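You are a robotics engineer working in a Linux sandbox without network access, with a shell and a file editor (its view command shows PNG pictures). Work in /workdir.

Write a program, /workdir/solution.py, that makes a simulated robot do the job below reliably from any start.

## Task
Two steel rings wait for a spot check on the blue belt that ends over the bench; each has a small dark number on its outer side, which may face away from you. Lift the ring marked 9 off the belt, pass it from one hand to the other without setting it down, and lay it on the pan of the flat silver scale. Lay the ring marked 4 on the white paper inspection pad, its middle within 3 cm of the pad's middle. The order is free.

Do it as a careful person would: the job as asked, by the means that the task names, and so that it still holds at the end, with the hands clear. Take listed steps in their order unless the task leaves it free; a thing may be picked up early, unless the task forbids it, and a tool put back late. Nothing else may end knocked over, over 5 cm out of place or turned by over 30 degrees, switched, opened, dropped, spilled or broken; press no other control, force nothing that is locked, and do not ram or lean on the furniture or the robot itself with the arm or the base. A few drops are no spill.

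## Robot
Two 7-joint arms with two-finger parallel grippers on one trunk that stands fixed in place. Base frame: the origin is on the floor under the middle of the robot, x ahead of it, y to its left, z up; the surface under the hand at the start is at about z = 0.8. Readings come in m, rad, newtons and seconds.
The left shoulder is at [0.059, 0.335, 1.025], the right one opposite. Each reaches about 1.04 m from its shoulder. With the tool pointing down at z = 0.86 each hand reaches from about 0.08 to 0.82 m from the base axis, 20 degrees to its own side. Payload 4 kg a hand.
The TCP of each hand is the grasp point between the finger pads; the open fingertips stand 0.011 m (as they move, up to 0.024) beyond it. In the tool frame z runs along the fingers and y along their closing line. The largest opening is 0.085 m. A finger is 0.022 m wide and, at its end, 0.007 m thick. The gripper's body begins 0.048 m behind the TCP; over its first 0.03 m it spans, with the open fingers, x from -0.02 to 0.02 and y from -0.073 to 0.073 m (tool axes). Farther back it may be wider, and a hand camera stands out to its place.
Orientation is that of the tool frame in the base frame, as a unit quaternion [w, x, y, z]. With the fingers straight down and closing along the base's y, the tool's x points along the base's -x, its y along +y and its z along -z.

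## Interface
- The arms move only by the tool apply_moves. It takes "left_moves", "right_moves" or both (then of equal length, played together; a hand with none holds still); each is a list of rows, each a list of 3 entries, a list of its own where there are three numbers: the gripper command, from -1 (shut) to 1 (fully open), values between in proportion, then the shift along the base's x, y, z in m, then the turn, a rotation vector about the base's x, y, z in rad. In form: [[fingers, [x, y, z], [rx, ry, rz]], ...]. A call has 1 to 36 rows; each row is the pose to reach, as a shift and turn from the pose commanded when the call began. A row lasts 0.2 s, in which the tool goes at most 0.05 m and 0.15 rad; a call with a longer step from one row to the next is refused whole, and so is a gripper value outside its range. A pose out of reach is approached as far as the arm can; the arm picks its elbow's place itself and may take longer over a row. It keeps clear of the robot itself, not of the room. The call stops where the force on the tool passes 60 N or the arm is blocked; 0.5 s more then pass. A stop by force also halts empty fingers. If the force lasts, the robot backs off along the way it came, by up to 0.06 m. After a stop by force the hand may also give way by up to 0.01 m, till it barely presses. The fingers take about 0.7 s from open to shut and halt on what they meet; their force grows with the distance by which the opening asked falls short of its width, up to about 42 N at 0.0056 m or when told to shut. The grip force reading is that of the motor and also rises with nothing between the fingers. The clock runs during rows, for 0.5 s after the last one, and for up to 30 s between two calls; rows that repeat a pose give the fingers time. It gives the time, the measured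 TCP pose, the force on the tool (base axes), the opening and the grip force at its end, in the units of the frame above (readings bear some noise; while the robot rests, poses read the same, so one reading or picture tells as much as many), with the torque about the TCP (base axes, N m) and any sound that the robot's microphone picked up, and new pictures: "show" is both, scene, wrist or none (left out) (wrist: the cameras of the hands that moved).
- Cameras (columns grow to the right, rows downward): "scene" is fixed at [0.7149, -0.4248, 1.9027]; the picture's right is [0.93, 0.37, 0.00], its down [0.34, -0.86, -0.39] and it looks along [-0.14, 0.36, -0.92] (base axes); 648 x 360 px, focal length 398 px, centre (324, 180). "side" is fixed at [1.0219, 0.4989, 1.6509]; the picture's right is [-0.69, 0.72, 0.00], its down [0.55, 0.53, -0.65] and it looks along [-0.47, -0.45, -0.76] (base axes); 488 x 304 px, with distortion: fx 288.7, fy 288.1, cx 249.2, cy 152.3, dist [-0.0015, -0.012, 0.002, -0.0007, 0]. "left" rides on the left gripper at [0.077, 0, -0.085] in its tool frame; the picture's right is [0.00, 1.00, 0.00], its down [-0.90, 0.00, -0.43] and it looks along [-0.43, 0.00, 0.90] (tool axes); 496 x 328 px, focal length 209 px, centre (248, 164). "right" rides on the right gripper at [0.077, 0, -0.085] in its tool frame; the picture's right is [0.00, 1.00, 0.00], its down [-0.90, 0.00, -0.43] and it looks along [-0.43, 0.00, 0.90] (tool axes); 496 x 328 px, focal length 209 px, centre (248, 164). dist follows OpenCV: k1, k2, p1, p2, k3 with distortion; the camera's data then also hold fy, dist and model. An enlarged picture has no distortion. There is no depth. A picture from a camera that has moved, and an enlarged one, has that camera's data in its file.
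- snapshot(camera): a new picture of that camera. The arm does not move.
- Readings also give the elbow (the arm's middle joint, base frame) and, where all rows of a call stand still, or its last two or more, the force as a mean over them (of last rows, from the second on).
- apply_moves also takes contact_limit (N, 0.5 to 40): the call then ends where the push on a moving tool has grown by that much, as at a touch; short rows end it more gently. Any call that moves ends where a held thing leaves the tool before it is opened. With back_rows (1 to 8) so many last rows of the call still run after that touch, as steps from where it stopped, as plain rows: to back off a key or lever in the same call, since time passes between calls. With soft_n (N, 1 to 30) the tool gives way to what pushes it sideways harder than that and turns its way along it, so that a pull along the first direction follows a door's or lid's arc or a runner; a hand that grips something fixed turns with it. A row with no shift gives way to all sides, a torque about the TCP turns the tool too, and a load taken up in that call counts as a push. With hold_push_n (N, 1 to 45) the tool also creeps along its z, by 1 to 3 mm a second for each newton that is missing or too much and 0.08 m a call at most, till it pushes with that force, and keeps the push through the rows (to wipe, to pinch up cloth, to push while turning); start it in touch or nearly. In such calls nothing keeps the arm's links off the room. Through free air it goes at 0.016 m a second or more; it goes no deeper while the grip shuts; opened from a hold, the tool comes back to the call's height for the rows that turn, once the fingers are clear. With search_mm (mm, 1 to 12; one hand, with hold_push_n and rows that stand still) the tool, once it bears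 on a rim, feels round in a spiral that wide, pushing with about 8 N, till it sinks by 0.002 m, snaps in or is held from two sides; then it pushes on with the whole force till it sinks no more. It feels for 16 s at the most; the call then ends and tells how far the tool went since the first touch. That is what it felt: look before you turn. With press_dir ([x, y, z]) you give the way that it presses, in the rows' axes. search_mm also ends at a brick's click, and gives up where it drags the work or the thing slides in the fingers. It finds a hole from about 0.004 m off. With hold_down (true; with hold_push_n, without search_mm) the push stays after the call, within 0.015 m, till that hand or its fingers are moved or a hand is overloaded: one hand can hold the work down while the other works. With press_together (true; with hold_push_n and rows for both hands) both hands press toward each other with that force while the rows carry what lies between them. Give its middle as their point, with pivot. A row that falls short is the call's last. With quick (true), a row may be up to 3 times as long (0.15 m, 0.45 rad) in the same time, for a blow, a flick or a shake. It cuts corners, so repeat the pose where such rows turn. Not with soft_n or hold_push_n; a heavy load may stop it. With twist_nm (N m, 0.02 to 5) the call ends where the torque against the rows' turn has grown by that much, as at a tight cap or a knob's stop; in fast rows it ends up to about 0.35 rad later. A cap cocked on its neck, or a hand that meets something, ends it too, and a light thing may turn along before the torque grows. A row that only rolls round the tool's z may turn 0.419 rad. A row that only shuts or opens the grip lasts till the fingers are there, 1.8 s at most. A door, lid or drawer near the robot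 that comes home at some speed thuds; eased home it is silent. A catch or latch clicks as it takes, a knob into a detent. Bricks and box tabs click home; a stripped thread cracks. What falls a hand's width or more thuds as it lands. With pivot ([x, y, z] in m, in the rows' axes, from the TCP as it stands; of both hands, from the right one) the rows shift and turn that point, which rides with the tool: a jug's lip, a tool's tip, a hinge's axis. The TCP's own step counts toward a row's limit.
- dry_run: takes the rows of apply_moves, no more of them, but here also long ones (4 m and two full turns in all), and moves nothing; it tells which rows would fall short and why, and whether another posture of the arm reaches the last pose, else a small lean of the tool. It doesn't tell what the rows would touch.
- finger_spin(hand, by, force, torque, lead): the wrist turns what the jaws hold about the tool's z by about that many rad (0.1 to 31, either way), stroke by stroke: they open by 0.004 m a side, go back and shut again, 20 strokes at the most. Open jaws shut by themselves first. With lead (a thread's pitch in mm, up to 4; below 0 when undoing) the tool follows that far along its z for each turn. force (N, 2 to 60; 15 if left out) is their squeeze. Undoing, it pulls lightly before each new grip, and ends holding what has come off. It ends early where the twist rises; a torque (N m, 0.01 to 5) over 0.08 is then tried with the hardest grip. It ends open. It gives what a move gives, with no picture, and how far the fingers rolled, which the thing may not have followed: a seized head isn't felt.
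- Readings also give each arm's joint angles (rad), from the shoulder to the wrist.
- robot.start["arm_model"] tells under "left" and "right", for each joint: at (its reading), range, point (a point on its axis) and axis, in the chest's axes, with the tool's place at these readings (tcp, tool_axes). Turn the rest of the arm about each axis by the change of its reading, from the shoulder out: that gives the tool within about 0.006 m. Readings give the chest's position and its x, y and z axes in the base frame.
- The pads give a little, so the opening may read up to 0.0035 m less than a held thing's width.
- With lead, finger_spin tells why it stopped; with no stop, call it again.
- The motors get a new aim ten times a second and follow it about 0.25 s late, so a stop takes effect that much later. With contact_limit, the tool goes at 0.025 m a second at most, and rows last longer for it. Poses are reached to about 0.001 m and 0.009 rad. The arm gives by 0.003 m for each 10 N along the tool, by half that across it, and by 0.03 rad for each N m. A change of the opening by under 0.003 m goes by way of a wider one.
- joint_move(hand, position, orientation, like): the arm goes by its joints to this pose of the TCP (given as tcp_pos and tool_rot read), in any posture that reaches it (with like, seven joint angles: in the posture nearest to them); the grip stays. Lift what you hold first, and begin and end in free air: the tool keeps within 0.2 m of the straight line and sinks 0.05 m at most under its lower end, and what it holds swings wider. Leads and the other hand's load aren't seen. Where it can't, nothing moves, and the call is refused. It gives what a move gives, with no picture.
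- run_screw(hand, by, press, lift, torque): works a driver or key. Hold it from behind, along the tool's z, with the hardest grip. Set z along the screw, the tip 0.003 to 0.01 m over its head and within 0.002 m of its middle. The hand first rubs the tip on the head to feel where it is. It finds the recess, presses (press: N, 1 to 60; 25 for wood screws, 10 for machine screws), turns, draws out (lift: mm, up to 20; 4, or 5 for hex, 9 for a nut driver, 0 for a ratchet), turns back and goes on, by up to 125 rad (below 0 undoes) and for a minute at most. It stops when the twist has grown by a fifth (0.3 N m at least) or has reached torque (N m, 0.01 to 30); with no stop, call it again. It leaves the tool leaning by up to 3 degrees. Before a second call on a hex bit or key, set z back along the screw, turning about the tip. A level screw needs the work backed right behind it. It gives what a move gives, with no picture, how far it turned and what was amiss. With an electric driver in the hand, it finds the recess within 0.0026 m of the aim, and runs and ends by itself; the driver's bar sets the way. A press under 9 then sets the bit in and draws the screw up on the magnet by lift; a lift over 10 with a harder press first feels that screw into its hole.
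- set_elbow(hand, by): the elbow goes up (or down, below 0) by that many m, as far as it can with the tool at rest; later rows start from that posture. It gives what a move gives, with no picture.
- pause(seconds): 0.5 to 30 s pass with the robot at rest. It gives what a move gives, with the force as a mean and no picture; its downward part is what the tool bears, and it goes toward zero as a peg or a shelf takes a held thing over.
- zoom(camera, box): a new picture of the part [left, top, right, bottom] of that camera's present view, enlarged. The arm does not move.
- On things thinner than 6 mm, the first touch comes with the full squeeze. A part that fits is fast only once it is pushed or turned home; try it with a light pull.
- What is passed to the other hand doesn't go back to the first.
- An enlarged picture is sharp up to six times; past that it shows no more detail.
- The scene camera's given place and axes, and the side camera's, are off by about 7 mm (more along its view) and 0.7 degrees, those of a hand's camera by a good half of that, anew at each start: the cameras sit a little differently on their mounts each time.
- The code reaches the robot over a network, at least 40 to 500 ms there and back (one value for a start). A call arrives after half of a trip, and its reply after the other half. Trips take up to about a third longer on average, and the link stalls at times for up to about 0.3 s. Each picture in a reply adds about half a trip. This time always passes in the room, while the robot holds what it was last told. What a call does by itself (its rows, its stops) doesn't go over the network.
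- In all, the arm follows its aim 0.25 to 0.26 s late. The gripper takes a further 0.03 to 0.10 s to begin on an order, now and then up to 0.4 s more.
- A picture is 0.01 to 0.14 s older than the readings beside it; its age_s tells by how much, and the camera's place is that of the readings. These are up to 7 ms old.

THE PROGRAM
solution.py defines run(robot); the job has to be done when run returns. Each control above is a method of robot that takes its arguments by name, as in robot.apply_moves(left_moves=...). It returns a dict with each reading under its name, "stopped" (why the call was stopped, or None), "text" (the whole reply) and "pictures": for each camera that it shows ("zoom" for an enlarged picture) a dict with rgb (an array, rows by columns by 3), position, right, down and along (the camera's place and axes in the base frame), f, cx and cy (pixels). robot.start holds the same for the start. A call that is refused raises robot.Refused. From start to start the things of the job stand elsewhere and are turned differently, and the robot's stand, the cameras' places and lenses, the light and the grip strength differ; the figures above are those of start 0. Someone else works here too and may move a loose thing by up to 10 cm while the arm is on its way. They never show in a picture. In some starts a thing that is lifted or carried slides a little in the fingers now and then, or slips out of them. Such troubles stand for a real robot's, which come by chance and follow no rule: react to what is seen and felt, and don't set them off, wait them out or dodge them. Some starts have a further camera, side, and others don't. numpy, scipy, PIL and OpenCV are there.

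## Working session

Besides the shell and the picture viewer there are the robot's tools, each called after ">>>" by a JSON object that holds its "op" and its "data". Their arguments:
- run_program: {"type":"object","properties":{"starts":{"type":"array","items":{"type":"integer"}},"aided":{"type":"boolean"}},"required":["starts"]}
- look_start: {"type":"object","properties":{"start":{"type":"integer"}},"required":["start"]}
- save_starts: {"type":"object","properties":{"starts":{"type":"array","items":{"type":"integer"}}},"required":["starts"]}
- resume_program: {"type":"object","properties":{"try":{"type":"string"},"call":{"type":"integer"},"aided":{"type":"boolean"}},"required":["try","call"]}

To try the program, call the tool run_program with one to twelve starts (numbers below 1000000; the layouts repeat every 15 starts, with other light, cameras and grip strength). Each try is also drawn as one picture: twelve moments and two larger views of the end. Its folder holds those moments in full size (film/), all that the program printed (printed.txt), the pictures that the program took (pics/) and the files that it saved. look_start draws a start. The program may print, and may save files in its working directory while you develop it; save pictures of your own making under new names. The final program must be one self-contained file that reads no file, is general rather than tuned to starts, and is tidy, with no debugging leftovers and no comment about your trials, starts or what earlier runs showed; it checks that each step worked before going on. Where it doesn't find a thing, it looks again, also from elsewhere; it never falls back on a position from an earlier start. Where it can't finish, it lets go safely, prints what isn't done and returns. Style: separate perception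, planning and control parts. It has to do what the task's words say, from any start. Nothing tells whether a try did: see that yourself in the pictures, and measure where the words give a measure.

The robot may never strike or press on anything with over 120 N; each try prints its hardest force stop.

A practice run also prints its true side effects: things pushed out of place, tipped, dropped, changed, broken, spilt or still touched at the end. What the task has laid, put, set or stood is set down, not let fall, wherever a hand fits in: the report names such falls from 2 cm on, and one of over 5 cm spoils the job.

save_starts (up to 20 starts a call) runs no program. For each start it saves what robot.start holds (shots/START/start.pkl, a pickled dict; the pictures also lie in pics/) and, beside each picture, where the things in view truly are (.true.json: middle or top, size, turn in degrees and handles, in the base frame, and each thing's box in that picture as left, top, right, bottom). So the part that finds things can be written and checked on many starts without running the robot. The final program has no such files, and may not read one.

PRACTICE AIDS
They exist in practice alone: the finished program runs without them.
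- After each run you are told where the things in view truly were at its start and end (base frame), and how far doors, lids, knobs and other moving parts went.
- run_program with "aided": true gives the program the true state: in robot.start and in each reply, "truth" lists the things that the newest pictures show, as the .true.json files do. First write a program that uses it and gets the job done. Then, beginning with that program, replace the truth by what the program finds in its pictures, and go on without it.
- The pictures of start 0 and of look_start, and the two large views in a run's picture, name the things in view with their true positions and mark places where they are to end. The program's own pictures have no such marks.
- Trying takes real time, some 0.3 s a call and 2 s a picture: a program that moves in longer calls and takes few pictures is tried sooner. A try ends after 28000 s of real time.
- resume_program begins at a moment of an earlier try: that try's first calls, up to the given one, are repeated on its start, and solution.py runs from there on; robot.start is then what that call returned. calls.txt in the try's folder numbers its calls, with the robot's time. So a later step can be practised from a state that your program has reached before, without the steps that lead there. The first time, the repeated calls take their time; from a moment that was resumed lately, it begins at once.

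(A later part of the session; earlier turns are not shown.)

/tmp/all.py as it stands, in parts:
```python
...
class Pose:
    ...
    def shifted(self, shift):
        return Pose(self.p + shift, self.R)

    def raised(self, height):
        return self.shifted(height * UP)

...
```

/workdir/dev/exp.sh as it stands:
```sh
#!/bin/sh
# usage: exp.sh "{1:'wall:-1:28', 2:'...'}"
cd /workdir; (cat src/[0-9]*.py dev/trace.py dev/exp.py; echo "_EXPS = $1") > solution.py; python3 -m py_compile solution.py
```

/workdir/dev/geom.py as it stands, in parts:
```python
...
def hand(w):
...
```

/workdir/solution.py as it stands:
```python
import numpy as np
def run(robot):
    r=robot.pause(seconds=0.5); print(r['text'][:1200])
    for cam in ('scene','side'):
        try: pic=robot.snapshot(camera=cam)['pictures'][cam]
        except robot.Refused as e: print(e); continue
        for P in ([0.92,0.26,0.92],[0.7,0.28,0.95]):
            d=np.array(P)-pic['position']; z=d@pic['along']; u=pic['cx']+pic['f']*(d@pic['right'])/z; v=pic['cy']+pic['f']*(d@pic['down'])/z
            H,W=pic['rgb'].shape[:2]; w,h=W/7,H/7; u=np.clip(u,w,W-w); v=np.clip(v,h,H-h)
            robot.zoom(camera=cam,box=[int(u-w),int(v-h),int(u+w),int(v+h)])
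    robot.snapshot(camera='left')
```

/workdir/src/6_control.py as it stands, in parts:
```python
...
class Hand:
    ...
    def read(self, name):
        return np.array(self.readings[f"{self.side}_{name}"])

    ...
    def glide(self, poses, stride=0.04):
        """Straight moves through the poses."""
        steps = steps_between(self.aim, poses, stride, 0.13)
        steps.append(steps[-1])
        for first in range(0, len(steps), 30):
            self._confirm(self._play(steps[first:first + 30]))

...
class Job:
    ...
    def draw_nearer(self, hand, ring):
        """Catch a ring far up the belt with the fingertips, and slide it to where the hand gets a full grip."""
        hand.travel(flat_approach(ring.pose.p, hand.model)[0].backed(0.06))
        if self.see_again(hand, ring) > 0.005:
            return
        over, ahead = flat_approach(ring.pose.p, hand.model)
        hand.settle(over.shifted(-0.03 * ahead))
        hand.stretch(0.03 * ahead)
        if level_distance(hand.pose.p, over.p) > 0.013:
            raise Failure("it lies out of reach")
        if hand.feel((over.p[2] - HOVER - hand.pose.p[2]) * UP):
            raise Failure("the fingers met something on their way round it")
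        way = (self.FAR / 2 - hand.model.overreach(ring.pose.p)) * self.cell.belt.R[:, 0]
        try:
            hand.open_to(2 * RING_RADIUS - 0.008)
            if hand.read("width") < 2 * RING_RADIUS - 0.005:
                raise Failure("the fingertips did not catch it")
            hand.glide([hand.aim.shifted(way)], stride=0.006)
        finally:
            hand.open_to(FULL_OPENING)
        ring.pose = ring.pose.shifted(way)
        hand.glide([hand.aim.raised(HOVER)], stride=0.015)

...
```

View /tmp/m.png

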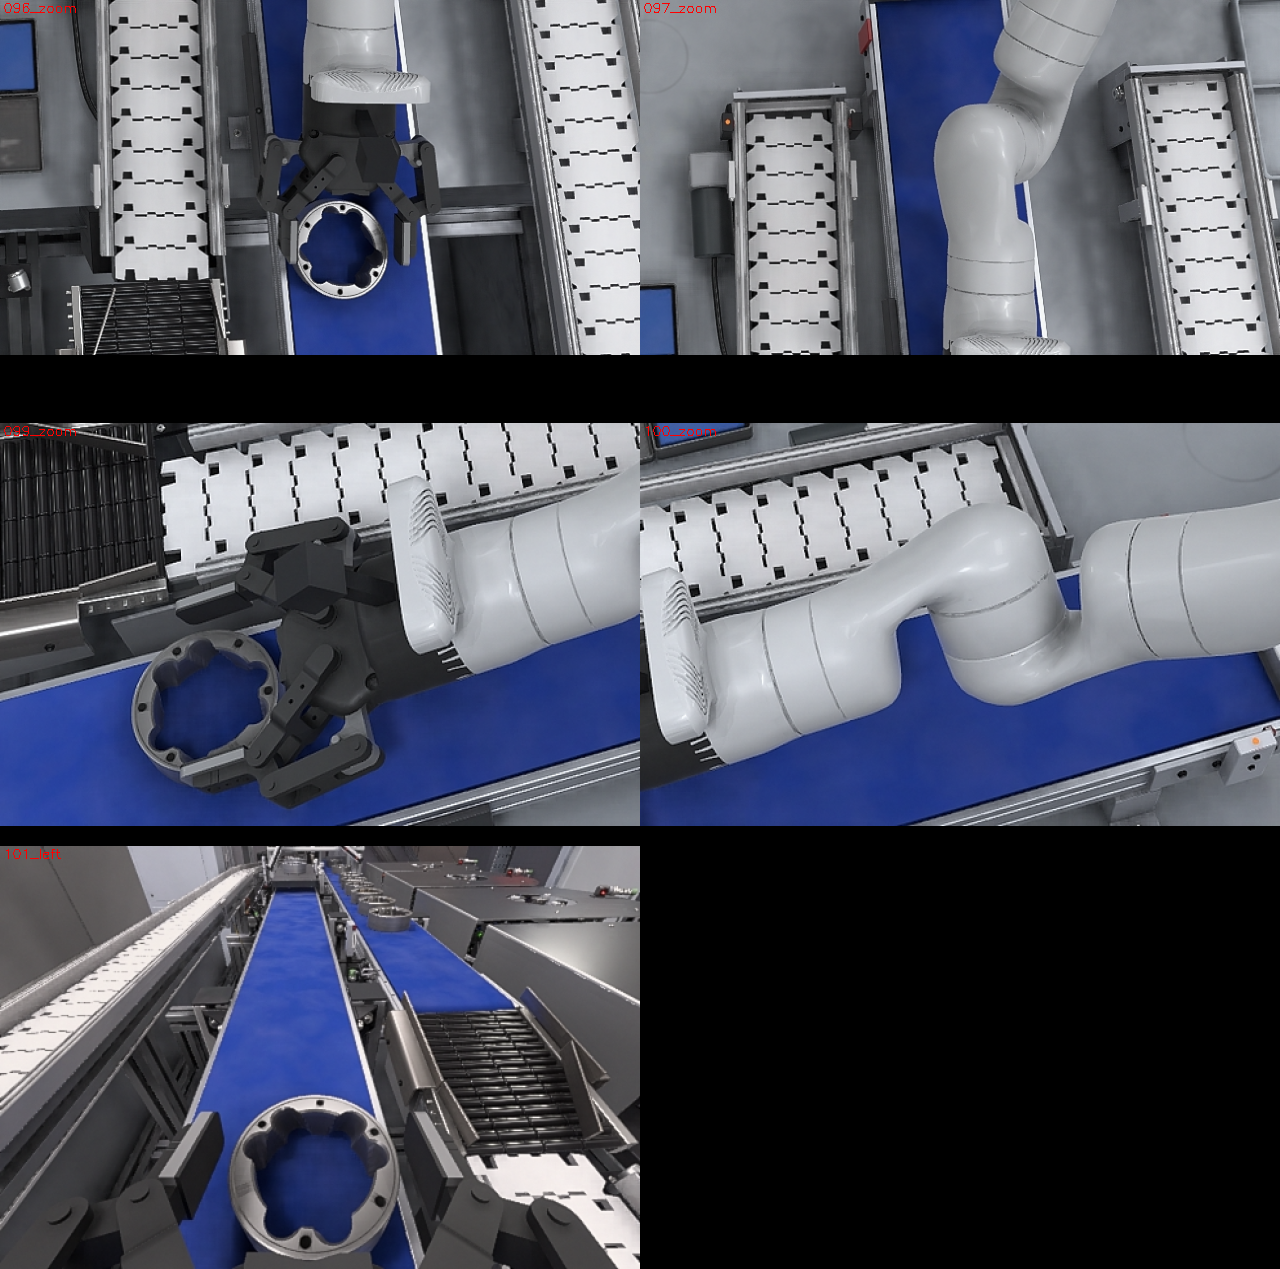

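```bash
cd /workdir; python - <<'E'
p='/workdir/src/6_control.py'; s=open(p).read()
s=s.replace("            hand.glide([hand.aim.shifted(way)], stride=0.006)\n","            hand.glide([hand.aim.raised(0.003), hand.aim.raised(0.003).shifted(way)], stride=0.006)\n")
open(p,'w').write(s)
E
dev/exp.sh "{9:'far:1.115:0.322', 12:'far:1.085:0.272', 6:'far:1.04:0.357'}"
```

```text
(no output)
```

>>> {"op": "run_program", "data": {"starts": [24,12,27,6], "aided": true}}

```text
start 24: the program ran to its end; ended at 268 s after 127 calls; force stops 0; side effects: none; picture: runs/033_start24/film.png
truly, at the start (base frame, m): steel ring middle [1.018, 0.356, 0.893], turned -127.0 degrees; bench scale pan top [0.408, -0.27, 0.818], turned -90.0 degrees; steel ring middle [0.846, 0.338, 0.893], turned -99.0 degrees; inspection pad middle [0.366, -0.018, 0.804], turned 34.0 degrees; height gauge lever middle [0.648, -0.143, 0.938], turned to -0.0 degrees (shut 0.0, open 60.0); bench scale middle [0.39, -0.27, 0.809], turned -90.0 degrees; bench scale tare button middle [0.304, -0.325, 0.819], slid to -0.0 (shut 0.0, open 0.002); gauge platen middle [0.65, -0.1, 0.838], slid to -0.0 (shut 0.0, open 0.055); height gauge middle [0.67, -0.1, 0.905], turned -90.0 degrees
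truly, at the end (base frame, m): steel ring middle [0.41, -0.271, 0.831], turned 172.0 degrees; bench scale pan top [0.408, -0.27, 0.818], turned -90.0 degrees; steel ring middle [0.367, -0.02, 0.822], turned 177.0 degrees; inspection pad middle [0.366, -0.018, 0.804], turned 34.0 degrees; bench scale tare button middle [0.304, -0.325, 0.819], slid to -0.0 (shut 0.0, open 0.002); bench scale middle [0.39, -0.27, 0.809], turned -90.0 degrees; height gauge lever middle [0.648, -0.143, 0.938], turned to -0.0 degrees (shut 0.0, open 60.0); air valve middle [0.592, -0.6, 0.86], turned to 0.0 degrees (shut 0.0, open 90.0); rubber stamp middle [0.67, -0.245, 0.839], turned -90.0 degrees; nail brush middle [0.7, -0.36, 0.817], turned -88.0 degrees; sponge middle [0.675, -0.485, 0.816]; belt speed dial middle [0.775, -0.415, 0.87], turned to 60.0 degrees (shut 0.0, open 120.0); reset button middle [0.775, -0.355, 0.864], slid to -0.0 (shut 0.0, open 0.004)
truly, parts that move: height gauge lever turns from 0 (shut) to 60 (open) degrees: -0 at the start, -0 to -0 on the way, -0 at the end; bench scale tare button slides from 0 (shut) to 2 (open) mm: -0 at the start, -0 to -0 on the way, -0 at the end; gauge platen slides from 0 (shut) to 55 (open) mm: -0 at the start, -0 to -0 on the way, -0 at the end; air valve turns from 0 (shut) to 90 (open) degrees: 0 at the start, 0 to 0 on the way, 0 at the end; belt speed dial turns from 0 (shut) to 120 (open) degrees: 60 at the start, 60 to 60 on the way, 60 at the end; reset button slides from 0 (shut) to 4 (open) mm: -0 at the start, -0 to -0 on the way, -0 at the end; ramp roller turns from 0 (shut) to 360 (open) degrees: 0 at the start, 0 to 0 on the way, 0 at the end; ramp roller turns from 0 (shut) to 360 (open) degrees: 0 at the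 start, 0 to 0 on the way, 0 at the end
EXP far:1.115:0.322
Ring 9 was passed from hand to hand and laid on the scale.
Ring 4 was laid on the inspection pad.

start 12: the program ran to its end; ended at 206 s after 121 calls; force stops 0; side effects: none; picture: runs/033_start12/film.png
truly, at the start (base frame, m): steel ring middle [0.985, 0.273, 0.893], turned -158.0 degrees; bench scale pan top [0.408, -0.32, 0.818], turned -90.0 degrees; steel ring middle [0.702, 0.315, 0.893], turned -105.0 degrees; inspection pad middle [0.5, -0.087, 0.804], turned 106.0 degrees; height gauge lever middle [0.648, -0.193, 0.938], turned to -0.0 degrees (shut 0.0, open 60.0); bench scale middle [0.39, -0.32, 0.809], turned -90.0 degrees; gauge platen middle [0.65, -0.15, 0.838], slid to -0.0 (shut 0.0, open 0.055); height gauge middle [0.67, -0.15, 0.905], turned -90.0 degrees; bench scale tare button middle [0.304, -0.375, 0.819], slid to -0.0 (shut 0.0, open 0.002)
truly, at the end (base frame, m): steel ring middle [0.408, -0.319, 0.831], turned 156.0 degrees; bench scale pan top [0.408, -0.32, 0.818], turned -90.0 degrees; steel ring middle [0.5, -0.086, 0.822], turned 175.0 degrees; inspection pad middle [0.5, -0.087, 0.804], turned 106.0 degrees; bench scale middle [0.39, -0.32, 0.809], turned -90.0 degrees; bench scale tare button middle [0.304, -0.375, 0.819], slid to -0.0 (shut 0.0, open 0.002); height gauge lever middle [0.648, -0.193, 0.938], turned to -0.0 degrees (shut 0.0, open 60.0); rubber stamp middle [0.67, -0.295, 0.839], turned -90.0 degrees; nail brush middle [0.7, -0.41, 0.817], turned -88.0 degrees; air valve middle [0.592, -0.65, 0.86], turned to 0.0 degrees (shut 0.0, open 90.0); gauge platen middle [0.65, -0.15, 0.838], slid to -0.0 (shut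 0.0, open 0.055); height gauge middle [0.67, -0.15, 0.905], turned -90.0 degrees; sponge middle [0.675, -0.535, 0.816]; mastering button middle [0.775, -0.35, 0.864], slid to -0.0 (shut 0.0, open 0.004)
truly, parts that move: height gauge lever turns from 0 (shut) to 60 (open) degrees: -0 at the start, -0 to -0 on the way, -0 at the end; gauge platen slides from 0 (shut) to 55 (open) mm: -0 at the start, -0 to -0 on the way, -0 at the end; bench scale tare button slides from 0 (shut) to 2 (open) mm: -0 at the start, -0 to -0 on the way, -0 at the end; air valve turns from 0 (shut) to 90 (open) degrees: 0 at the start, 0 to 0 on the way, 0 at the end; mastering button slides from 0 (shut) to 4 (open) mm: -0 at the start, -0 to -0 on the way, -0 at the end; ramp roller turns from 0 (shut) to 360 (open) degrees: 0 at the start, 0 to 0 on the way, 0 at the end; ramp roller turns from 0 (shut) to 360 (open) degrees: 0 at the start, 0 to 0 on the way, 0 at the end; ramp roller turns from 0 (shut) to 360 (open) degrees: 0 at the start, 0 to 0 on the way, 0 at the end
EXP far:1.085:0.272
Ring 9 was passed from hand to hand and laid on the scale.
Ring 4 was laid on the inspection pad.

start 27: the program ran to its end; ended at 240 s after 131 calls; force stops 0; side effects: none; picture: runs/033_start27/film.png
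truly, at the start (base frame, m): steel ring middle [0.985, 0.273, 0.893], turned -158.0 degrees; bench scale pan top [0.408, -0.32, 0.818], turned -90.0 degrees; steel ring middle [0.702, 0.315, 0.893], turned -105.0 degrees; inspection pad middle [0.5, -0.087, 0.804], turned 106.0 degrees; height gauge lever middle [0.648, -0.193, 0.938], turned to -0.0 degrees (shut 0.0, open 60.0); bench scale middle [0.39, -0.32, 0.809], turned -90.0 degrees; gauge platen middle [0.65, -0.15, 0.838], slid to -0.0 (shut 0.0, open 0.055); height gauge middle [0.67, -0.15, 0.905], turned -90.0 degrees; bench scale tare button middle [0.304, -0.375, 0.819], slid to -0.0 (shut 0.0, open 0.002)
truly, at the end (base frame, m): steel ring middle [0.409, -0.32, 0.831], turned 154.0 degrees; bench scale pan top [0.408, -0.32, 0.818], turned -90.0 degrees; steel ring middle [0.502, -0.088, 0.822], turned 175.0 degrees; inspection pad middle [0.5, -0.087, 0.804], turned 106.0 degrees; bench scale middle [0.39, -0.32, 0.809], turned -90.0 degrees; bench scale tare button middle [0.304, -0.375, 0.819], slid to -0.0 (shut 0.0, open 0.002); height gauge lever middle [0.648, -0.193, 0.938], turned to -0.0 degrees (shut 0.0, open 60.0); rubber stamp middle [0.67, -0.295, 0.839], turned -90.0 degrees; nail brush middle [0.7, -0.41, 0.817], turned -88.0 degrees; air valve middle [0.592, -0.65, 0.86], turned to 0.0 degrees (shut 0.0, open 90.0); gauge platen middle [0.65, -0.15, 0.838], slid to -0.0 (shut 0.0, open 0.055); height gauge middle [0.67, -0.15, 0.905], turned -90.0 degrees; sponge middle [0.675, -0.535, 0.816]
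truly, parts that move: height gauge lever turns from 0 (shut) to 60 (open) degrees: -0 at the start, -0 to -0 on the way, -0 at the end; gauge platen slides from 0 (shut) to 55 (open) mm: -0 at the start, -0 to -0 on the way, -0 at the end; bench scale tare button slides from 0 (shut) to 2 (open) mm: -0 at the start, -0 to -0 on the way, -0 at the end; air valve turns from 0 (shut) to 90 (open) degrees: 0 at the start, 0 to 0 on the way, 0 at the end; mastering button slides from 0 (shut) to 4 (open) mm: -0 at the start, -0 to -0 on the way, -0 at the end; ramp roller turns from 0 (shut) to 360 (open) degrees: 0 at the start, 0 to 0 on the way, 0 at the end; ramp roller turns from 0 (shut) to 360 (open) degrees: 0 at the start, 0 to 0 on the way, 0 at the end; ramp roller turns from 0 (shut) to 360 (open) degrees: 0 at the start, 0 to 0 on the way, 0 at the end
EXP far:1.085:0.272
Ring 4: it slipped out of the left hand.
Ring 9 was passed from hand to hand and laid on the scale.
Ring 4 was laid on the inspection pad.

start 6: the program ran to its end; ended at 221 s after 137 calls; force stops 0; side effects: none; picture: runs/033_start6/film.png
truly, at the start (base frame, m): steel ring middle [0.939, 0.355, 0.893], turned -171.0 degrees; bench scale pan top [0.458, -0.27, 0.818], turned -90.0 degrees; steel ring middle [0.721, 0.336, 0.893], turned -70.0 degrees; inspection pad middle [0.508, 0.033, 0.804], turned -18.0 degrees; bench scale middle [0.44, -0.27, 0.809], turned -90.0 degrees; height gauge lever middle [0.698, -0.143, 0.938], turned to -0.0 degrees (shut 0.0, open 60.0); bench scale tare button middle [0.354, -0.325, 0.819], slid to -0.0 (shut 0.0, open 0.002); gauge platen middle [0.7, -0.1, 0.838], slid to -0.0 (shut 0.0, open 0.055); height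 gauge middle [0.72, -0.1, 0.905], turned -90.0 degrees
truly, at the end (base frame, m): steel ring middle [0.457, -0.268, 0.831], turned 130.0 degrees; bench scale pan top [0.458, -0.27, 0.818], turned -90.0 degrees; steel ring middle [0.509, 0.033, 0.822], turned -148.0 degrees; inspection pad middle [0.508, 0.033, 0.804], turned -18.0 degrees; bench scale tare button middle [0.354, -0.325, 0.819], slid to -0.0 (shut 0.0, open 0.002); bench scale middle [0.44, -0.27, 0.809], turned -90.0 degrees; height gauge lever middle [0.698, -0.143, 0.938], turned to -0.0 degrees (shut 0.0, open 60.0); air valve middle [0.642, -0.6, 0.86], turned to 0.0 degrees (shut 0.0, open 90.0)
truly, parts that move: height gauge lever turns from 0 (shut) to 60 (open) degrees: -0 at the start, -0 to -0 on the way, -0 at the end; bench scale tare button slides from 0 (shut) to 2 (open) mm: -0 at the start, -0 to -0 on the way, -0 at the end; gauge platen slides from 0 (shut) to 55 (open) mm: -0 at the start, -0 to -0 on the way, -0 at the end; air valve turns from 0 (shut) to 90 (open) degrees: 0 at the start, 0 to 0 on the way, 0 at the end; ramp roller turns from 0 (shut) to 360 (open) degrees: 0 at the start, 0 to 0 on the way, 0 at the end; ramp roller turns from 0 (shut) to 360 (open) degrees: 0 at the start, 0 to 0 on the way, 0 at the end; height gauge zero button slides from 0 (shut) to 4 (open) mm: -0 at the start, -0 to -0 on the way, -0 at the end; ramp roller turns from 0 (shut) to 360 (open) degrees: 0 at the start, 0 to 0 on the way, 0 at the end
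EXP far:1.04:0.357
Ring 4: it slipped out of the left hand.
Ring 9 was passed from hand to hand and laid on the scale.
Ring 4 was laid on the inspection pad.
```

```bash
cd /workdir && for d in runs/033_*; do echo "== $d"; sed -n '/EXP ring put far/,/>> hand_over/p' $d/trace.txt | sed -n '/draw_nearer/,/choose_grip/p' | grep -v taking_grip | sed -n '2,3p;/feel/,$p' | cut -c1-170; done
```

```text
== runs/033_start12
  L t101.8 rows9  [1.021 0.275 0.96 ] h-3 t75 err [-0.  -0.3 -1.8] q [-0.1  1.2 -0.6  0.9 -0.5 -0.3  1. ] el1.17 w0.085 F [ 0.6 -0.3 -0.3]  
    fit_ring  P[1.084 0.272 0.894]lean0.4h0 0.020 -> P[1.083 0.272 0.893]lean0.5h-0 (0.1s)
  L t109.2 rows2 feel [1.078 0.271 0.913] h-4 t75 err [-0.9 -1.1  1. ] q [ 0.   1.5 -0.   0.4 -0.9 -0.   0.9] el1.07 w0.085 F [-2.2 -0.5  0.3]  
  L t110.6 rows3  [1.078 0.271 0.913] h-4 t75 err [-0.8 -0.9  0.9] q [ 0.   1.5 -0.   0.4 -0.9 -0.   0.9] el1.07 w0.0797 F [0.1 0.  0.7]  
  L t114.8 rows18  [0.983 0.271 0.916] h-4 t75 err [0.3 0.2 0.2] q [-0.2  1.3 -0.7  1.1 -0.3 -0.5  0.9] el1.15 w0.0797 F [-0.8  0.  -4.9]  
  L t116.2 rows3  [0.983 0.271 0.916] h-4 t75 err [0.5 0.1 0.3] q [-0.2  1.3 -0.7  1.1 -0.3 -0.5  0.9] el1.15 w0.085 F [ 0.8 -1.2 -0.4]  
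  L t117.6 rows4  [0.983 0.271 0.948] h-4 t75 err [-0.2 -0.4  0.8] q [-0.2  1.2 -0.7  1.1 -0.3 -0.5  0.9] el1.18 w0.085 F [0.1 0.3 0.3]  
    choose_grip  left ring9@P[0.988 0.272 0.893]lean0.5h-0 -> [-10.000,P[-0.004  0.     0.007]lean127.0h0,[P[0.659 0.291 0.937]lean127.0h-21,P[0.452 0.293 0.937]lean127.0
== runs/033_start24
  L t140.7 rows9  [1.04  0.329 0.96 ] h-0 t75 err [ 0.4 -0.6  0.1] q [-0.1  1.2 -0.3  0.8 -0.4 -0.2  0.6] el1.16 w0.0854 F [-0.5  0.1  0.2]  
    fit_ring  P[1.103 0.329 0.893]lean0.5h-0 0.020 -> P[1.102 0.329 0.893]lean0.3h-0 (0.1s)
  L t148.2 rows2 feel [1.094 0.33  0.913] h-0 t75 err [0.7 0.3 0.4] q [ 0.   1.6  0.5  0.  -0.6  0.2  0. ] el1.01 w0.0854 F [ 0.1  0.3 -0.6]  
  L t150.1 rows3  [1.094 0.33  0.913] h-0 t75 err [ 0.7  0.8 -0. ] q [ 0.   1.6  0.5  0.  -0.6  0.2  0.1] el1.01 w0.0794 F [ 1.1 -1.7  0.2]  
  L t156.3 rows21  [0.982 0.33  0.916] h-0 t75 err [ 0.6  0.6 -0.2] q [-0.3  1.2 -0.6  1.1 -0.2 -0.5  0.8] el1.16 w0.0794 F [ 0.4 -0.1 -3.8]  
  L t158.1 rows3  [0.982 0.33  0.916] h-0 t75 err [ 0.2  0.7 -0.9] q [-0.3  1.2 -0.6  1.1 -0.2 -0.5  0.8] el1.17 w0.0854 F [0.3 0.6 0.1]  
  L t159.8 rows4  [0.982 0.33  0.948] h-0 t75 err [ 1.2  1.5 -1.1] q [-0.3  1.2 -0.6  1.1 -0.3 -0.4  0.8] el1.19 w0.0854 F [-1.   0.5  0.2]  
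    choose_grip  left ring9@P[0.99  0.329 0.893]lean0.3h-0 -> [0.000,P[-0.004  0.     0.007]lean127.0h0,[P[0.659 0.342 0.937]lean127.0h-21,P[0.452 0.344 0.937]lean127.0h-
== runs/033_start27
  L t124.5 rows9  [1.022 0.277 0.96 ] h-3 t75 err [ 0.3 -0.2  0.1] q [-0.1  1.2 -0.5  0.9 -0.5 -0.3  0.9] el1.17 w0.0854 F [ 0.7 -0.2 -0.5]  
    fit_ring  P[1.085 0.273 0.893]lean0.2h0 0.020 -> P[1.085 0.273 0.893]lean0.3h0 (0.1s)
  L t133.0 rows2 feel [1.08  0.274 0.913] h-3 t75 err [-0.1 -0.3  0.1] q [ 0.1  1.5  0.1  0.4 -0.9  0.   0.8] el1.07 w0.0854 F [-0.8 -0.7  0.1]  
  L t134.5 rows3  [1.08  0.274 0.913] h-3 t75 err [ 0.4  0.1 -0.2] q [ 0.1  1.5  0.1  0.4 -0.9  0.   0.9] el1.07 w0.0796 F [-0.7 -0.5  1.1]  
  L t139.0 rows19  [0.984 0.274 0.916] h-3 t75 err [-0.2  0.9  1.6] q [-0.2  1.3 -0.7  1.1 -0.3 -0.5  0.9] el1.16 w0.0796 F [ 0.6 -0.4 -3.7]  
  L t140.6 rows3  [0.984 0.274 0.916] h-3 t75 err [-0.2  1.   0.6] q [-0.2  1.3 -0.7  1.1 -0.3 -0.5  0.9] el1.16 w0.0853 F [1.  0.4 0.6]  
  L t142.1 rows4  [0.984 0.274 0.948] h-3 t75 err [0.4 0.5 0.5] q [-0.2  1.2 -0.6  1.1 -0.4 -0.4  0.9] el1.18 w0.0853 F [ 0.  -0.8 -0.5]  
    choose_grip  left ring9@P[0.989 0.273 0.893]lean0.3h0 -> [-10.000,P[-0.004  0.     0.007]lean127.0h0,[P[0.656 0.294 0.937]lean127.0h-21,P[0.449 0.296 0.937]lean127.0h
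== runs/033_start6
  L t120.1 rows9  [0.977 0.357 0.96 ] h2 t75 err [ 0.5 -0.7 -1.5] q [-0.2  1.1 -0.4  1.1 -0.2 -0.4  0.5] el1.22 w0.0851 F [-0.6 -0.5 -0.3]  
    fit_ring  P[1.04  0.359 0.893]lean0.3h-0 0.020 -> P[1.039 0.359 0.893]lean0.4h-0 (0.1s)
  L t127.2 rows2 feel [1.034 0.358 0.913] h1 t75 err [-1.3 -0.4 -0.1] q [-0.1  1.3 -0.3  0.8 -0.2 -0.3  0.5] el1.14 w0.0851 F [-1.2 -0.6  0.9]  
  L t128.6 rows3  [1.034 0.358 0.913] h1 t75 err [-1.3  0.  -0.2] q [-0.1  1.3 -0.3  0.8 -0.2 -0.3  0.5] el1.14 w0.0797 F [-3.  -1.3 -0.6]  
  L t131.4 rows11  [0.985 0.358 0.916] h1 t75 err [ 0.  -0.3  0.6] q [-0.2  1.2 -0.4  1.1 -0.2 -0.4  0.5] el1.18 w0.0797 F [ 0.1  0.5 -4.1]  
  L t132.8 rows3  [0.985 0.358 0.916] h1 t75 err [-0.4 -0.6 -0.3] q [-0.2  1.2 -0.4  1.1 -0.2 -0.4  0.5] el1.18 w0.0851 F [-0.8 -0.5  0.4]  
  L t134.2 rows4  [0.985 0.358 0.948] h1 t75 err [ 0.4  0.  -0.2] q [-0.2  1.1 -0.4  1.1 -0.2 -0.4  0.5] el1.20 w0.0851 F [ 0.1  0.  -0.2]  
    choose_grip  left ring9@P[0.99  0.359 0.893]lean0.4h-0 -> [0.000,P[-0.004  0.     0.007]lean127.0h0,[P[0.707 0.345 0.937]lean127.0h-21,P[0.5   0.347 0.937]lean127.0h-
```

```bash
cd /workdir && ls && cat build.sh && wc -l src/*.py && grep -n "slide it" src/*.py
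```

```text
__pycache__
backup
build.sh
dev
pics
runs
shots
solution.py
src
start0
#!/bin/sh
cd /workdir
if [ "$1" = final ]; then cat src/[0-9]*.py > solution.py; else cat src/[0-9]*.py dev/trace.py > solution.py; fi
python3 -m py_compile solution.py
  120 src/0_head.py
   61 src/1_view.py
  145 src/2_ring.py
   61 src/3_digits.py
  100 src/4_things.py
  409 src/5_plan.py
  707 src/6_control.py
 1603 total
src/6_control.py:457:        """Catch a ring far up the belt with the fingertips, and slide it to where the hand gets a full grip."""
```

```bash
cd /workdir && sed -i '457s/and slide it to where/and bring it to where/' src/6_control.py && ./build.sh final && grep -cE "open\(|trace|pickle|truth|EXP" solution.py; awk 'length>120' solution.py | wc -l; cp solution.py backup/final_v4.py; cat src/0_head.py src/1_view.py src/2_ring.py
```

```text
0
0
"""Spot check of two numbered steel rings.

The left hand reads the numbers and takes the rings off the belt across their outer diameter.
It lays ring 4 on the inspection pad and holds ring 9 out to the right hand, which pinches its
wall and lays it on the scale. Lengths are in metres, headings and tilts in degrees.
"""
import functools
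import itertools
from contextlib import suppress
from dataclasses import dataclass, replace

import cv2
import numpy as np
from scipy import ndimage
from scipy.optimize import least_squares
from scipy.spatial import cKDTree
from scipy.spatial.transform import Rotation

UP = np.array([0.0, 0.0, 1.0])

RING_RADIUS = 0.040
RING_HEIGHT = 0.026
BENCH_Z = 0.80
BELT_Z = BENCH_Z + 0.08
BELT_WIDTH = 0.12
FULL_OPENING = 0.085
WALL_OPENING = 0.032
PINCH_WIDTH = 0.014
FINGER_HALF_WIDTH = 0.011
HOVER = 0.032
PASSING_HEIGHT = 0.045


class Failure(Exception):
    """A step that could not be brought to its end."""


class Refusal(Failure):
    """A move that the robot would not begin."""


class Slip(Failure):
    """A ring has left the fingers."""


@dataclass(frozen=True)
class Pose:
    """A place and the axes there (columns of R)."""
    p: np.ndarray
    R: np.ndarray

    def shifted(self, shift):
        return Pose(self.p + shift, self.R)

    def raised(self, height):
        return self.shifted(height * UP)

    def backed(self, distance):
        return self.shifted(-distance * self.R[:, 2])

    def outward(self, points):
        """Points given in this frame, in the frame that it is given in."""
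        return self.p + np.asarray(points) @ self.R.T

    def inward(self, points):
        return (np.asarray(points) - self.p) @ self.R

    def times(self, other):
        return Pose(self.outward(other.p), self.R @ other.R)

    def inverse(self):
        return Pose(-self.p @ self.R, self.R.T)

    def way_to(self, other):
        """Shift and rotation vector that lead to the other pose."""
        return other.p - self.p, Rotation.from_matrix(other.R @ self.R.T).as_rotvec()


def turn(vector):
    return Rotation.from_rotvec(vector).as_matrix()


def bearing(degrees):
    """Level unit vectors that point the given way."""
    angle = np.radians(degrees)
    return np.stack([np.cos(angle), np.sin(angle), np.zeros_like(angle)], -1)


def heading_of(vector):
    return float(np.degrees(np.arctan2(vector[1], vector[0])))


def yawed(degrees):
    return turn(np.radians(degrees) * UP)


def level_frame(place, heading=0.0):
    return Pose(np.asarray(place, float), yawed(heading))


def leaning_frame(place, axis):
    """The frame with this z axis that is turned least from the base's."""
    return Pose(place, Rotation.align_vectors([axis], [UP])[0].as_matrix())


def lean_of(pose):
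    return float(np.degrees(np.arccos(min(1.0, pose.R[2, 2]))))


def tool_axes(heading, tilt):
    """Fingers tilted from straight down toward the heading, closing level, camera on top."""
    return yawed(heading) @ turn([0.0, -np.radians(tilt), 0.0]) @ np.diag([1.0, -1.0, -1.0])


def tool_heading(tool):
    return heading_of(np.cross(UP, tool.R[:, 1]))


def level_distance(a, b):
    return float(np.linalg.norm((np.asarray(a) - b)[:2]))


# ---------------------------------------------------------------- perception

@dataclass(frozen=True)
class View:
    """A picture with the pinhole camera that took it."""
    rgb: np.ndarray
    pose: Pose
    focal: float
    centre: np.ndarray
    hidden: np.ndarray = None

    @classmethod
    def of(cls, picture):
        axes = Rotation.from_matrix(np.column_stack([picture[k] for k in ("right", "down", "along")])).as_matrix()
        return cls(np.asarray(picture["rgb"], np.float32), Pose(np.array(picture["position"]), axes),
                   float(picture["f"]), np.array([picture["cx"], picture["cy"]], float))

    @property
    def size(self):
        return np.array(self.rgb.shape[1::-1])

    def pixels(self, points):
        local = self.pose.inward(points)
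        return self.centre + self.focal * local[..., :2] / np.maximum(local[..., 2:], 1e-4)

    def shows(self, points):
        pixels = self.pixels(points)
        inside = np.all((pixels > 1) & (pixels < self.size - 1), -1)
        if self.hidden is None:
            return inside
        columns, rows = np.moveaxis(np.clip(pixels, 0, self.size - 1).astype(int), -1, 0)
        return inside & (self.hidden[rows, columns] == 0)

    def without(self, points):
        """This view with the parts left out that a body of these points hides."""
        hidden = np.zeros(self.rgb.shape[:2], np.uint8)
        points = points[self.pose.inward(points)[:, 2] > 0.03]
        for pixel, depth in zip(self.pixels(points), self.pose.inward(points)[:, 2]):
            cv2.circle(hidden, (int(pixel[0]), int(pixel[1])), int(0.0036 * self.focal / depth) + 1, 1, -1)
        return replace(self, hidden=hidden)

    def colours(self, points, spacing=0.0):
        """Colours at a two-dimensional array of points that lie that far apart."""
        blur = 0.4 * spacing * self.focal / np.linalg.norm(points.mean((0, 1)) - self.pose.p)
        image = cv2.GaussianBlur(self.rgb, (0, 0), blur) if blur > 0.5 else self.rgb
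        where = np.clip(self.pixels(points) - 0.5, -1, self.size).astype(np.float32)
        return cv2.remap(image, where, None, cv2.INTER_LINEAR, borderMode=cv2.BORDER_REPLICATE)

    def on_plane(self, points, plane):
        """Where the lines of sight through the points meet the x-y plane of a pose."""
        eye, rays = plane.inward(self.pose.p), (points - self.pose.p) @ plane.R
        return (eye - rays * eye[2] / rays[..., 2:])[..., :2]


def plane_grid(frame, reach, spacing):
    """Points on a frame's x-y plane, rows along y and columns along x, within reach of its origin."""
    x, y = (spacing * np.arange(-round(half / spacing), round(half / spacing) + 1)
            for half in np.broadcast_to(reach, 2))
    return frame.outward(np.stack([*np.meshgrid(x, y), np.zeros((len(y), len(x)))], -1))


def log_grey(rgb):
    return np.log(rgb.mean(-1) + 12.0).astype(np.float32)


def edge_field(image, blur, weak):
    """Gradients as complex numbers: of length near 1 at any clear edge, shorter below the weak slope."""
    smooth = cv2.GaussianBlur(image, (0, 0), blur)
    slope = (cv2.Sobel(smooth, cv2.CV_32F, 1, 0) + 1j * cv2.Sobel(smooth, cv2.CV_32F, 0, 1)) / 8
    return slope / np.hypot(np.abs(slope), weak)


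def correlate(field, kernel):
    """For each pixel, the sum of the dot products of a complex kernel with the field around it."""
    return sum(cv2.filter2D(part(field).astype(np.float32), -1, part(kernel).astype(np.float32),
                            borderType=cv2.BORDER_CONSTANT) for part in (np.real, np.imag))


def circle_response(field, radius, width, order):
    """How well the field points away from each pixel at that radius (order 2: for squared fields)."""
    span = np.arange(-int(radius + 2 * width) - 1, int(radius + 2 * width) + 2)
    offsets = span[None, :] + 1j * span[:, None]
    weight = np.exp(-0.5 * ((np.abs(offsets) - radius) / width) ** 2)
    return correlate(field, weight / weight.sum() * np.exp(1j * order * np.angle(offsets)))


def peaks(scores, apart, count):
    """Rows and columns of the highest local maxima."""
    rows, columns = np.nonzero(scores == ndimage.maximum_filter(scores, apart))
    return [(rows[k], columns[k]) for k in np.argsort(-scores[rows, columns])[:count]]


def fingertip_edges():
    """Pairs of points just inside and just outside the dark pads of the open fingers (tool frame)."""
    gap, side, tip, step = FULL_OPENING / 2, FINGER_HALF_WIDTH, 0.011, 0.0004
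    edges = [((-0.005, gap, tip), (0.007, gap, tip), (0, 0, 3 * step)),
             ((-side, gap, -0.018), (-side, gap, 0.004), (-3 * step, 0, 0)),
             ((side, gap + 0.0014, -0.025), (side, gap + 0.0014, 0.009), (0, step, 0)),
             ((side, gap + 0.0075, -0.025), (side, gap + 0.0075, -0.006), (0, -step, 0))]
    pairs = np.vstack([np.linspace(a, b, 16)[:, None] + np.outer([-1, 1], out) for a, b, out in edges])
    return np.vstack([pairs, pairs * [1, -1, 1]])


def camera_offset(view, tool):
    """The shift of a hand camera, in its axes, that lays the open fingers on their picture, and its score."""
    pairs = tool.outward(fingertip_edges()).reshape(-1, 3)
    best = np.zeros(3)
    for reach, spacing, blur in ((0.014, 0.001, 1.5), (0.0015, 0.00025, 0.7)):
        shifts = best + np.array(list(itertools.product(np.arange(-reach, reach + 1e-6, spacing), repeat=3)))
        where = (view.pixels(pairs - (shifts @ view.pose.R.T)[:, None]) - 0.5).astype(np.float32)
        grey = cv2.remap(cv2.GaussianBlur(log_grey(view.rgb), (0, 0), blur), where, None, cv2.INTER_LINEAR,
                         borderMode=cv2.BORDER_REPLICATE)
        scores = np.tanh((grey[:, 1::2] - grey[:, ::2]) / 0.6).mean(1)
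        best = shifts[scores.argmax()]
    return best, float(scores.max())


HOLES = 0.034 * bearing(np.arange(60.0, 360.0, 60.0))
HOLE_RADIUS = 0.00225


def circle_places(view, plane, reach, count=4):
    """Places on a plane, within reach of its origin, that a ring's outline may surround, with their scores."""
    spacing, margin = 0.001, 45
    points = plane_grid(plane, np.add(reach, margin * spacing), spacing)
    field = edge_field(log_grey(view.colours(points, spacing)), 0.7, 0.03) * view.shows(points)
    inner = np.s_[margin:-margin, margin:-margin]
    scores = circle_response(field ** 2, (RING_RADIUS - 0.001) / spacing, 1.5, 2)[inner]
    return [(points[inner][peak], scores[peak]) for peak in peaks(scores, 15, count) if scores[peak] > 0.12]


def find_holes(view, face, slack):
    """The holes seen near those of a ring's upper face at any turn: as on that face, and where they are seen."""
    spacing = 0.0004
    points = plane_grid(face, RING_RADIUS + 0.006, spacing)
    field = edge_field(log_grey(view.colours(points, spacing)), 0.9, 0.06) * view.shows(points)
    radius, half = HOLE_RADIUS / spacing, int(slack / spacing)
    scores = 0.6 * circle_response(field, radius, 0.8, 1) + 0.4 * circle_response(field ** 2, radius, 0.8, 2)

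    def cells(holes):
        return tuple(np.round(holes[:, k] / spacing).astype(int) + len(scores) // 2 for k in (1, 0))

    spread = cv2.GaussianBlur(ndimage.maximum_filter(scores, int(1.6 * half)), (0, 0), 3) ** 2
    holes = max((HOLES @ yawed(angle).T for angle in range(0, 360, 2)), key=lambda h: spread[cells(h)].sum())
    found, seen = [], []
    for hole, row, column in zip(holes, *cells(holes)):
        window = np.s_[row - half:row + half + 1, column - half:column + half + 1]
        if scores[window].max() > 0.45:
            weight = np.maximum(scores[window] - 0.8 * scores[window].max(), 0)
            found.append(hole[:2])
            seen.append(np.tensordot(weight, points[window], 2) / weight.sum())
    return np.array(found), np.array(seen)


def fit_face(view, guess, doubts, least_holes):
    """The pose of a ring's upper face from its holes, or None.

    The doubts say how far the guess may be off along its x, y and z, and in its lean toward x and y.
    """
    face = guess
    for slack in (0.004, 0.0025, 0.002):
        holes, seen = find_holes(view, face, slack)
        if len(holes) < 3:
            return None

        def moved(change, start=face):
            return Pose(start.p + change[:3], turn(change[3:]) @ start.R)

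        def misfit(change):
            pose = moved(change)
            return np.r_[(view.on_plane(seen, pose) - holes).ravel() / 0.0002,
                         np.r_[guess.inward(pose.p), (pose.R[:, 2] @ guess.R)[:2]] / doubts]

        face = moved(least_squares(misfit, np.zeros(6), loss="soft_l1", x_scale=[0.001] * 3 + [0.03] * 3).x)
    errors = np.linalg.norm(view.on_plane(seen, face) - holes, axis=1)
    return face if np.sum(errors < 0.0006) >= least_holes else None


def ring_under(face):
    return leaning_frame(face.backed(RING_HEIGHT / 2).p, face.R[:, 2])


def fit_ring(view, guess, reach):
    """The pose of the middle of a ring that lies within reach of the guess, or None."""
    top = guess.backed(-RING_HEIGHT / 2)
    for place, _ in circle_places(view, top, reach, 3):
        face = fit_face(view, Pose(place, top.R), (1, 1, 0.01, 0.05, 0.05), 4)
        if face is not None:
            return ring_under(face)
    return None


def fit_held_ring(view, guess):
    """The pose of a ring that may have slid or turned between fingers that close along the guess's y; or None."""
    faces = []
    for roll, drop in itertools.product((0.0, -0.3, 0.3), np.arange(-0.006, 0.022, 0.003)):
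        top = Pose(guess.p - drop * UP, turn(roll * guess.R[:, 1]) @ guess.R).backed(-RING_HEIGHT / 2)
        faces += [(score, roll, Pose(place, top.R)) for place, score in circle_places(view, top, (0.012, 0.002), 1)]
    faces.sort(key=lambda face: 0.15 * abs(face[1]) - face[0])
    for (least_holes, roll_doubt), (_, _, face) in itertools.product(((4, 0.15), (3, 0.04)), faces[:4]):
        face = fit_face(view, face, (0.004, 0.002, 0.005, roll_doubt, 0.03), least_holes)
        if face is not None:
            return ring_under(face)
    return next((ring_under(face) for score, roll, face in faces if roll == 0 and score > 0.25), None)
```

```bash
cd /workdir && cat src/3_digits.py src/4_things.py
```

```text
# Pen strokes of upright digits of height 1, as (right, down), in two handwritings each.
DIGITS = [
    (4, [[(0.04, 0), (-0.24, 0.67), (0.23, 0.65)], [(0.09, 0.28), (0.08, 1)]]),
    (4, [[(0.1, 1), (0.1, 0), (-0.28, 0.66), (0.25, 0.66)]]),
    (9, [[(0.1, 0.42), (-0.09, 0.44), (-0.18, 0.33), (-0.21, 0.18), (-0.11, 0.06), (-0.02, 0.01), (0.14, 0.08),
          (0.19, 0.16), (0.12, 0.46), (0.08, 0.58), (-0.06, 0.78), (-0.23, 1)]]),
    (9, [[(0.2, 0.36), (0, 0.48), (-0.16, 0.42), (-0.22, 0.24), (-0.14, 0.06), (0, 0), (0.14, 0.05),
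          (0.21, 0.2), (0.18, 0.7), (0.08, 1)]]),
]
WALL_SPACING = 0.0004


@functools.cache
def digit_templates():
    templates, fine = [], 4
    for (digit, strokes), height, slant, width in itertools.product(
            DIGITS, (0.013, 0.015, 0.017, 0.019), (-0.15, 0.0, 0.15, 0.3, 0.45, 0.6), (1.0, 1.25)):
        canvas = np.zeros((56 * fine, 46 * fine), np.uint8)
        for stroke in strokes:
            right, down = (np.array(stroke) - (0, 0.5)).T
            points = np.column_stack([width * right - slant * down, down]) * height / WALL_SPACING + (23, 28)
            cv2.polylines(canvas, [np.round(points * fine).astype(np.int32)], False, 255, 3 * fine)
        template = cv2.resize(canvas, (46, 56), interpolation=cv2.INTER_AREA).astype(np.float32)
        templates.append((digit, cv2.GaussianBlur(template, (0, 0), 1.0)))
    return templates


def wall_ink(view, ring):
    """How much darker than its surroundings the ring's outer wall is, unrolled as far as it faces the camera."""
    eye = ring.inward(view.pose.p)
    half = np.degrees(np.arccos(min(1.0, RING_RADIUS / np.hypot(*eye[:2])))) - 15
    if half < 25:
        return None
    angles = heading_of(eye) + np.arange(-half, half, np.degrees(WALL_SPACING / RING_RADIUS))
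    heights = RING_HEIGHT / 2 - np.arange(0.002, RING_HEIGHT - 0.002, WALL_SPACING)
    points = ring.outward(RING_RADIUS * bearing(angles) + heights[:, None, None] * UP)
    grey = cv2.GaussianBlur(log_grey(view.colours(points)), (0, 0), 0.9)
    ground = cv2.morphologyEx(grey, cv2.MORPH_CLOSE, cv2.getStructuringElement(cv2.MORPH_ELLIPSE, (11, 11)))
    return np.clip(ground - grey - 0.02, 0, 0.35) * view.shows(points)


def read_digit(view, ring):
    """How well a 4 and a 9 match the likeliest mark on the ring's wall, as {digit: correlation}."""
    ink = wall_ink(view, ring)
    if ink is None:
        return {4: 0.0, 9: 0.0}
    ink = np.pad(ink, ((7, 7), (10, 10))).astype(np.float32)
    grain = np.random.default_rng(0).normal(0, 0.006, ink.shape).astype(np.float32)
    along = {4: 0.0, 9: 0.0}
    for digit, template in digit_templates():
        along[digit] = np.maximum(along[digit], cv2.matchTemplate(ink + grain, template, cv2.TM_CCOEFF_NORMED).max(0))
    best = np.maximum(along[4], along[9]).argmax()
    return {digit: float(scores[max(0, best - 12):best + 13].max()) for digit, scores in along.items()}


def digit_evidence(scores):
    """Above zero for a 9 and below for a 4; a clear reading weighs 1 or more, a bare wall nothing."""
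    quality = np.clip((max(scores.values()) - 0.6) / 0.2, 0, 1)
    return float(quality * np.clip((scores[9] - scores[4]) / 0.15, -1.5, 1.5))


def find_belt(view):
    """The frame in the middle of the nearest blue belt's end, x pointing up the belt; or None."""
    spacing = 0.003
    points = plane_grid(level_frame([0.7, 0.0, BELT_Z]), (0.45, 0.75), spacing)
    red, green, blue = np.moveaxis(view.colours(points, spacing), -1, 0)
    mask = ((blue - (red + green) / 2 > 0.35 * blue + 8) & view.shows(points)).astype(np.uint8)
    mask = cv2.morphologyEx(mask, cv2.MORPH_CLOSE, np.ones((1, int(2.2 * RING_RADIUS / spacing) | 1)))
    count, labels = cv2.connectedComponents(cv2.morphologyEx(mask, cv2.MORPH_OPEN, np.ones((5, 5))))
    belts = []
    for patch in (points[labels == k] for k in range(1, count)):
        corners = cv2.boxPoints(cv2.minAreaRect(patch[:, :2].astype(np.float32)))
        side = max(np.diff(corners, axis=0), key=np.linalg.norm)
        frame = level_frame([0, 0, BELT_Z], heading_of(side * np.sign(side[0])))
        low, high = np.percentile(frame.inward(patch), [0.2, 99.8], axis=0)
        if high[0] - low[0] > 0.25 and abs(high[1] - low[1] - BELT_WIDTH) < 0.025:
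            belts.append(Pose(frame.outward([low[0], (low[1] + high[1]) / 2, 0]), frame.R))
    return min(belts, key=lambda belt: belt.p[0], default=None)


@dataclass(frozen=True)
class Slab:
    """A flat, oblong thing on the bench on which a ring is to lie."""
    name: str
    length: float
    width: float
    height: float
    corner: float
    white: bool

    def outline(self, spacing):
        """Points along its straight edges and the inward normals there, as complex numbers."""
        points, normals = [], []
        for normal, out, along in ((1, self.length, self.width), (1j, self.width, self.length)):
            edge = normal * (out / 2 + 1j * np.arange(self.corner - along / 2, along / 2 - self.corner, spacing))
            points += [edge, -edge]
            normals += [np.full(len(edge), -normal), np.full(len(edge), normal)]
        return np.concatenate(points), np.concatenate(normals)


PAD = Slab("inspection pad", 0.148, 0.105, 0.009, 0.004, white=True)
SCALE = Slab("scale", 0.22, 0.17, 0.018, 0.02, white=False)
PAN_OFFSET = 0.018
DISPLAY_OFFSET = 0.086


def match_outline(view, slab, near, reach, headings, spacing):
    """The pose of the slab's top that fits best, the share of its outline that is in view, and that fits."""
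    margin = int(np.hypot(slab.length, slab.width) / 2 / spacing) + 2
    points = plane_grid(level_frame([*near[:2], BENCH_Z + slab.height]), np.add(reach, margin * spacing), spacing)
    shown = view.shows(points).astype(np.float32)
    order = 1 if slab.white else 2
    field = edge_field(log_grey(view.colours(points, spacing)), 1.0, 0.012) ** order * shown
    outline, normals = slab.outline(spacing)
    inner, best = np.s_[margin:-margin, margin:-margin], (-1.0,)
    for heading in headings:
        spin = np.exp(1j * np.radians(heading))
        cells = np.round(outline * spin / spacing)
        kernel = np.zeros((2 * margin + 1,) * 2, complex)
        kernel[cells.imag.astype(int) + margin, cells.real.astype(int) + margin] = (normals * spin) ** order
        kernel /= np.abs(kernel).sum()
        fitting, in_view = correlate(field, kernel)[inner], correlate(shown, np.abs(kernel))[inner]
        scores = fitting - 0.4 * in_view
        peak = np.unravel_index(scores.argmax(), scores.shape)
        if scores[peak] > best[0]:
            best = scores[peak], level_frame(points[inner][peak], heading), float(in_view[peak]), float(fitting[peak])
    return best[1:]


def display_greenness(view, top):
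    """How much greener than its surroundings the scale is where its display lies if it stands like this."""
    def greenness(offset):
        points = plane_grid(top.shifted(-offset * top.R[:, 0]), (0.008, 0.026), 0.002)
        red, green, blue = np.log(view.colours(points)[view.shows(points)] + 12).T
        return np.median(green - (red + blue) / 2) if len(red) > 20 else np.nan
    return np.nan_to_num(greenness(DISPLAY_OFFSET) - greenness(DISPLAY_OFFSET - 0.026))


def find_slab(view, slab, near, reach):
    """The pose of the slab's top within reach of a place, or None.

    Where the scale's display is seen, x points away from it; else x stays closest to that of the place.
    """
    top, _, _ = match_outline(view, slab, near.p, reach, range(0, 180, 4), 0.003)
    headings = heading_of(top.R[:, 0]) + np.arange(-4, 5)
    top, in_view, fitting = match_outline(view, slab, top.p, 0.009, headings, 0.0015)
    if slab.white:
        return top if fitting > max(0.42, 0.82 * in_view) else None
    ways = [top, Pose(top.p, top.R @ yawed(180))]
    greenest = max(ways, key=lambda way: display_greenness(view, way))
    if fitting > max(0.45, 0.6 * in_view) and display_greenness(view, greenest) > 0.03:
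        return greenest
    return max(ways, key=lambda way: way.R[:, 0] @ near.R[:, 0]) if fitting > max(0.48, 0.85 * in_view) else None


def slab_has_left(view, slab, top):
    """Whether the part of the slab's outline that should be in view is missing."""
    _, in_view, fitting = match_outline(view, slab, top.p, 0.006, heading_of(top.R[:, 0]) + np.arange(-3, 4), 0.0015)
    return in_view > 0.08 and fitting < 0.7 * in_view
```

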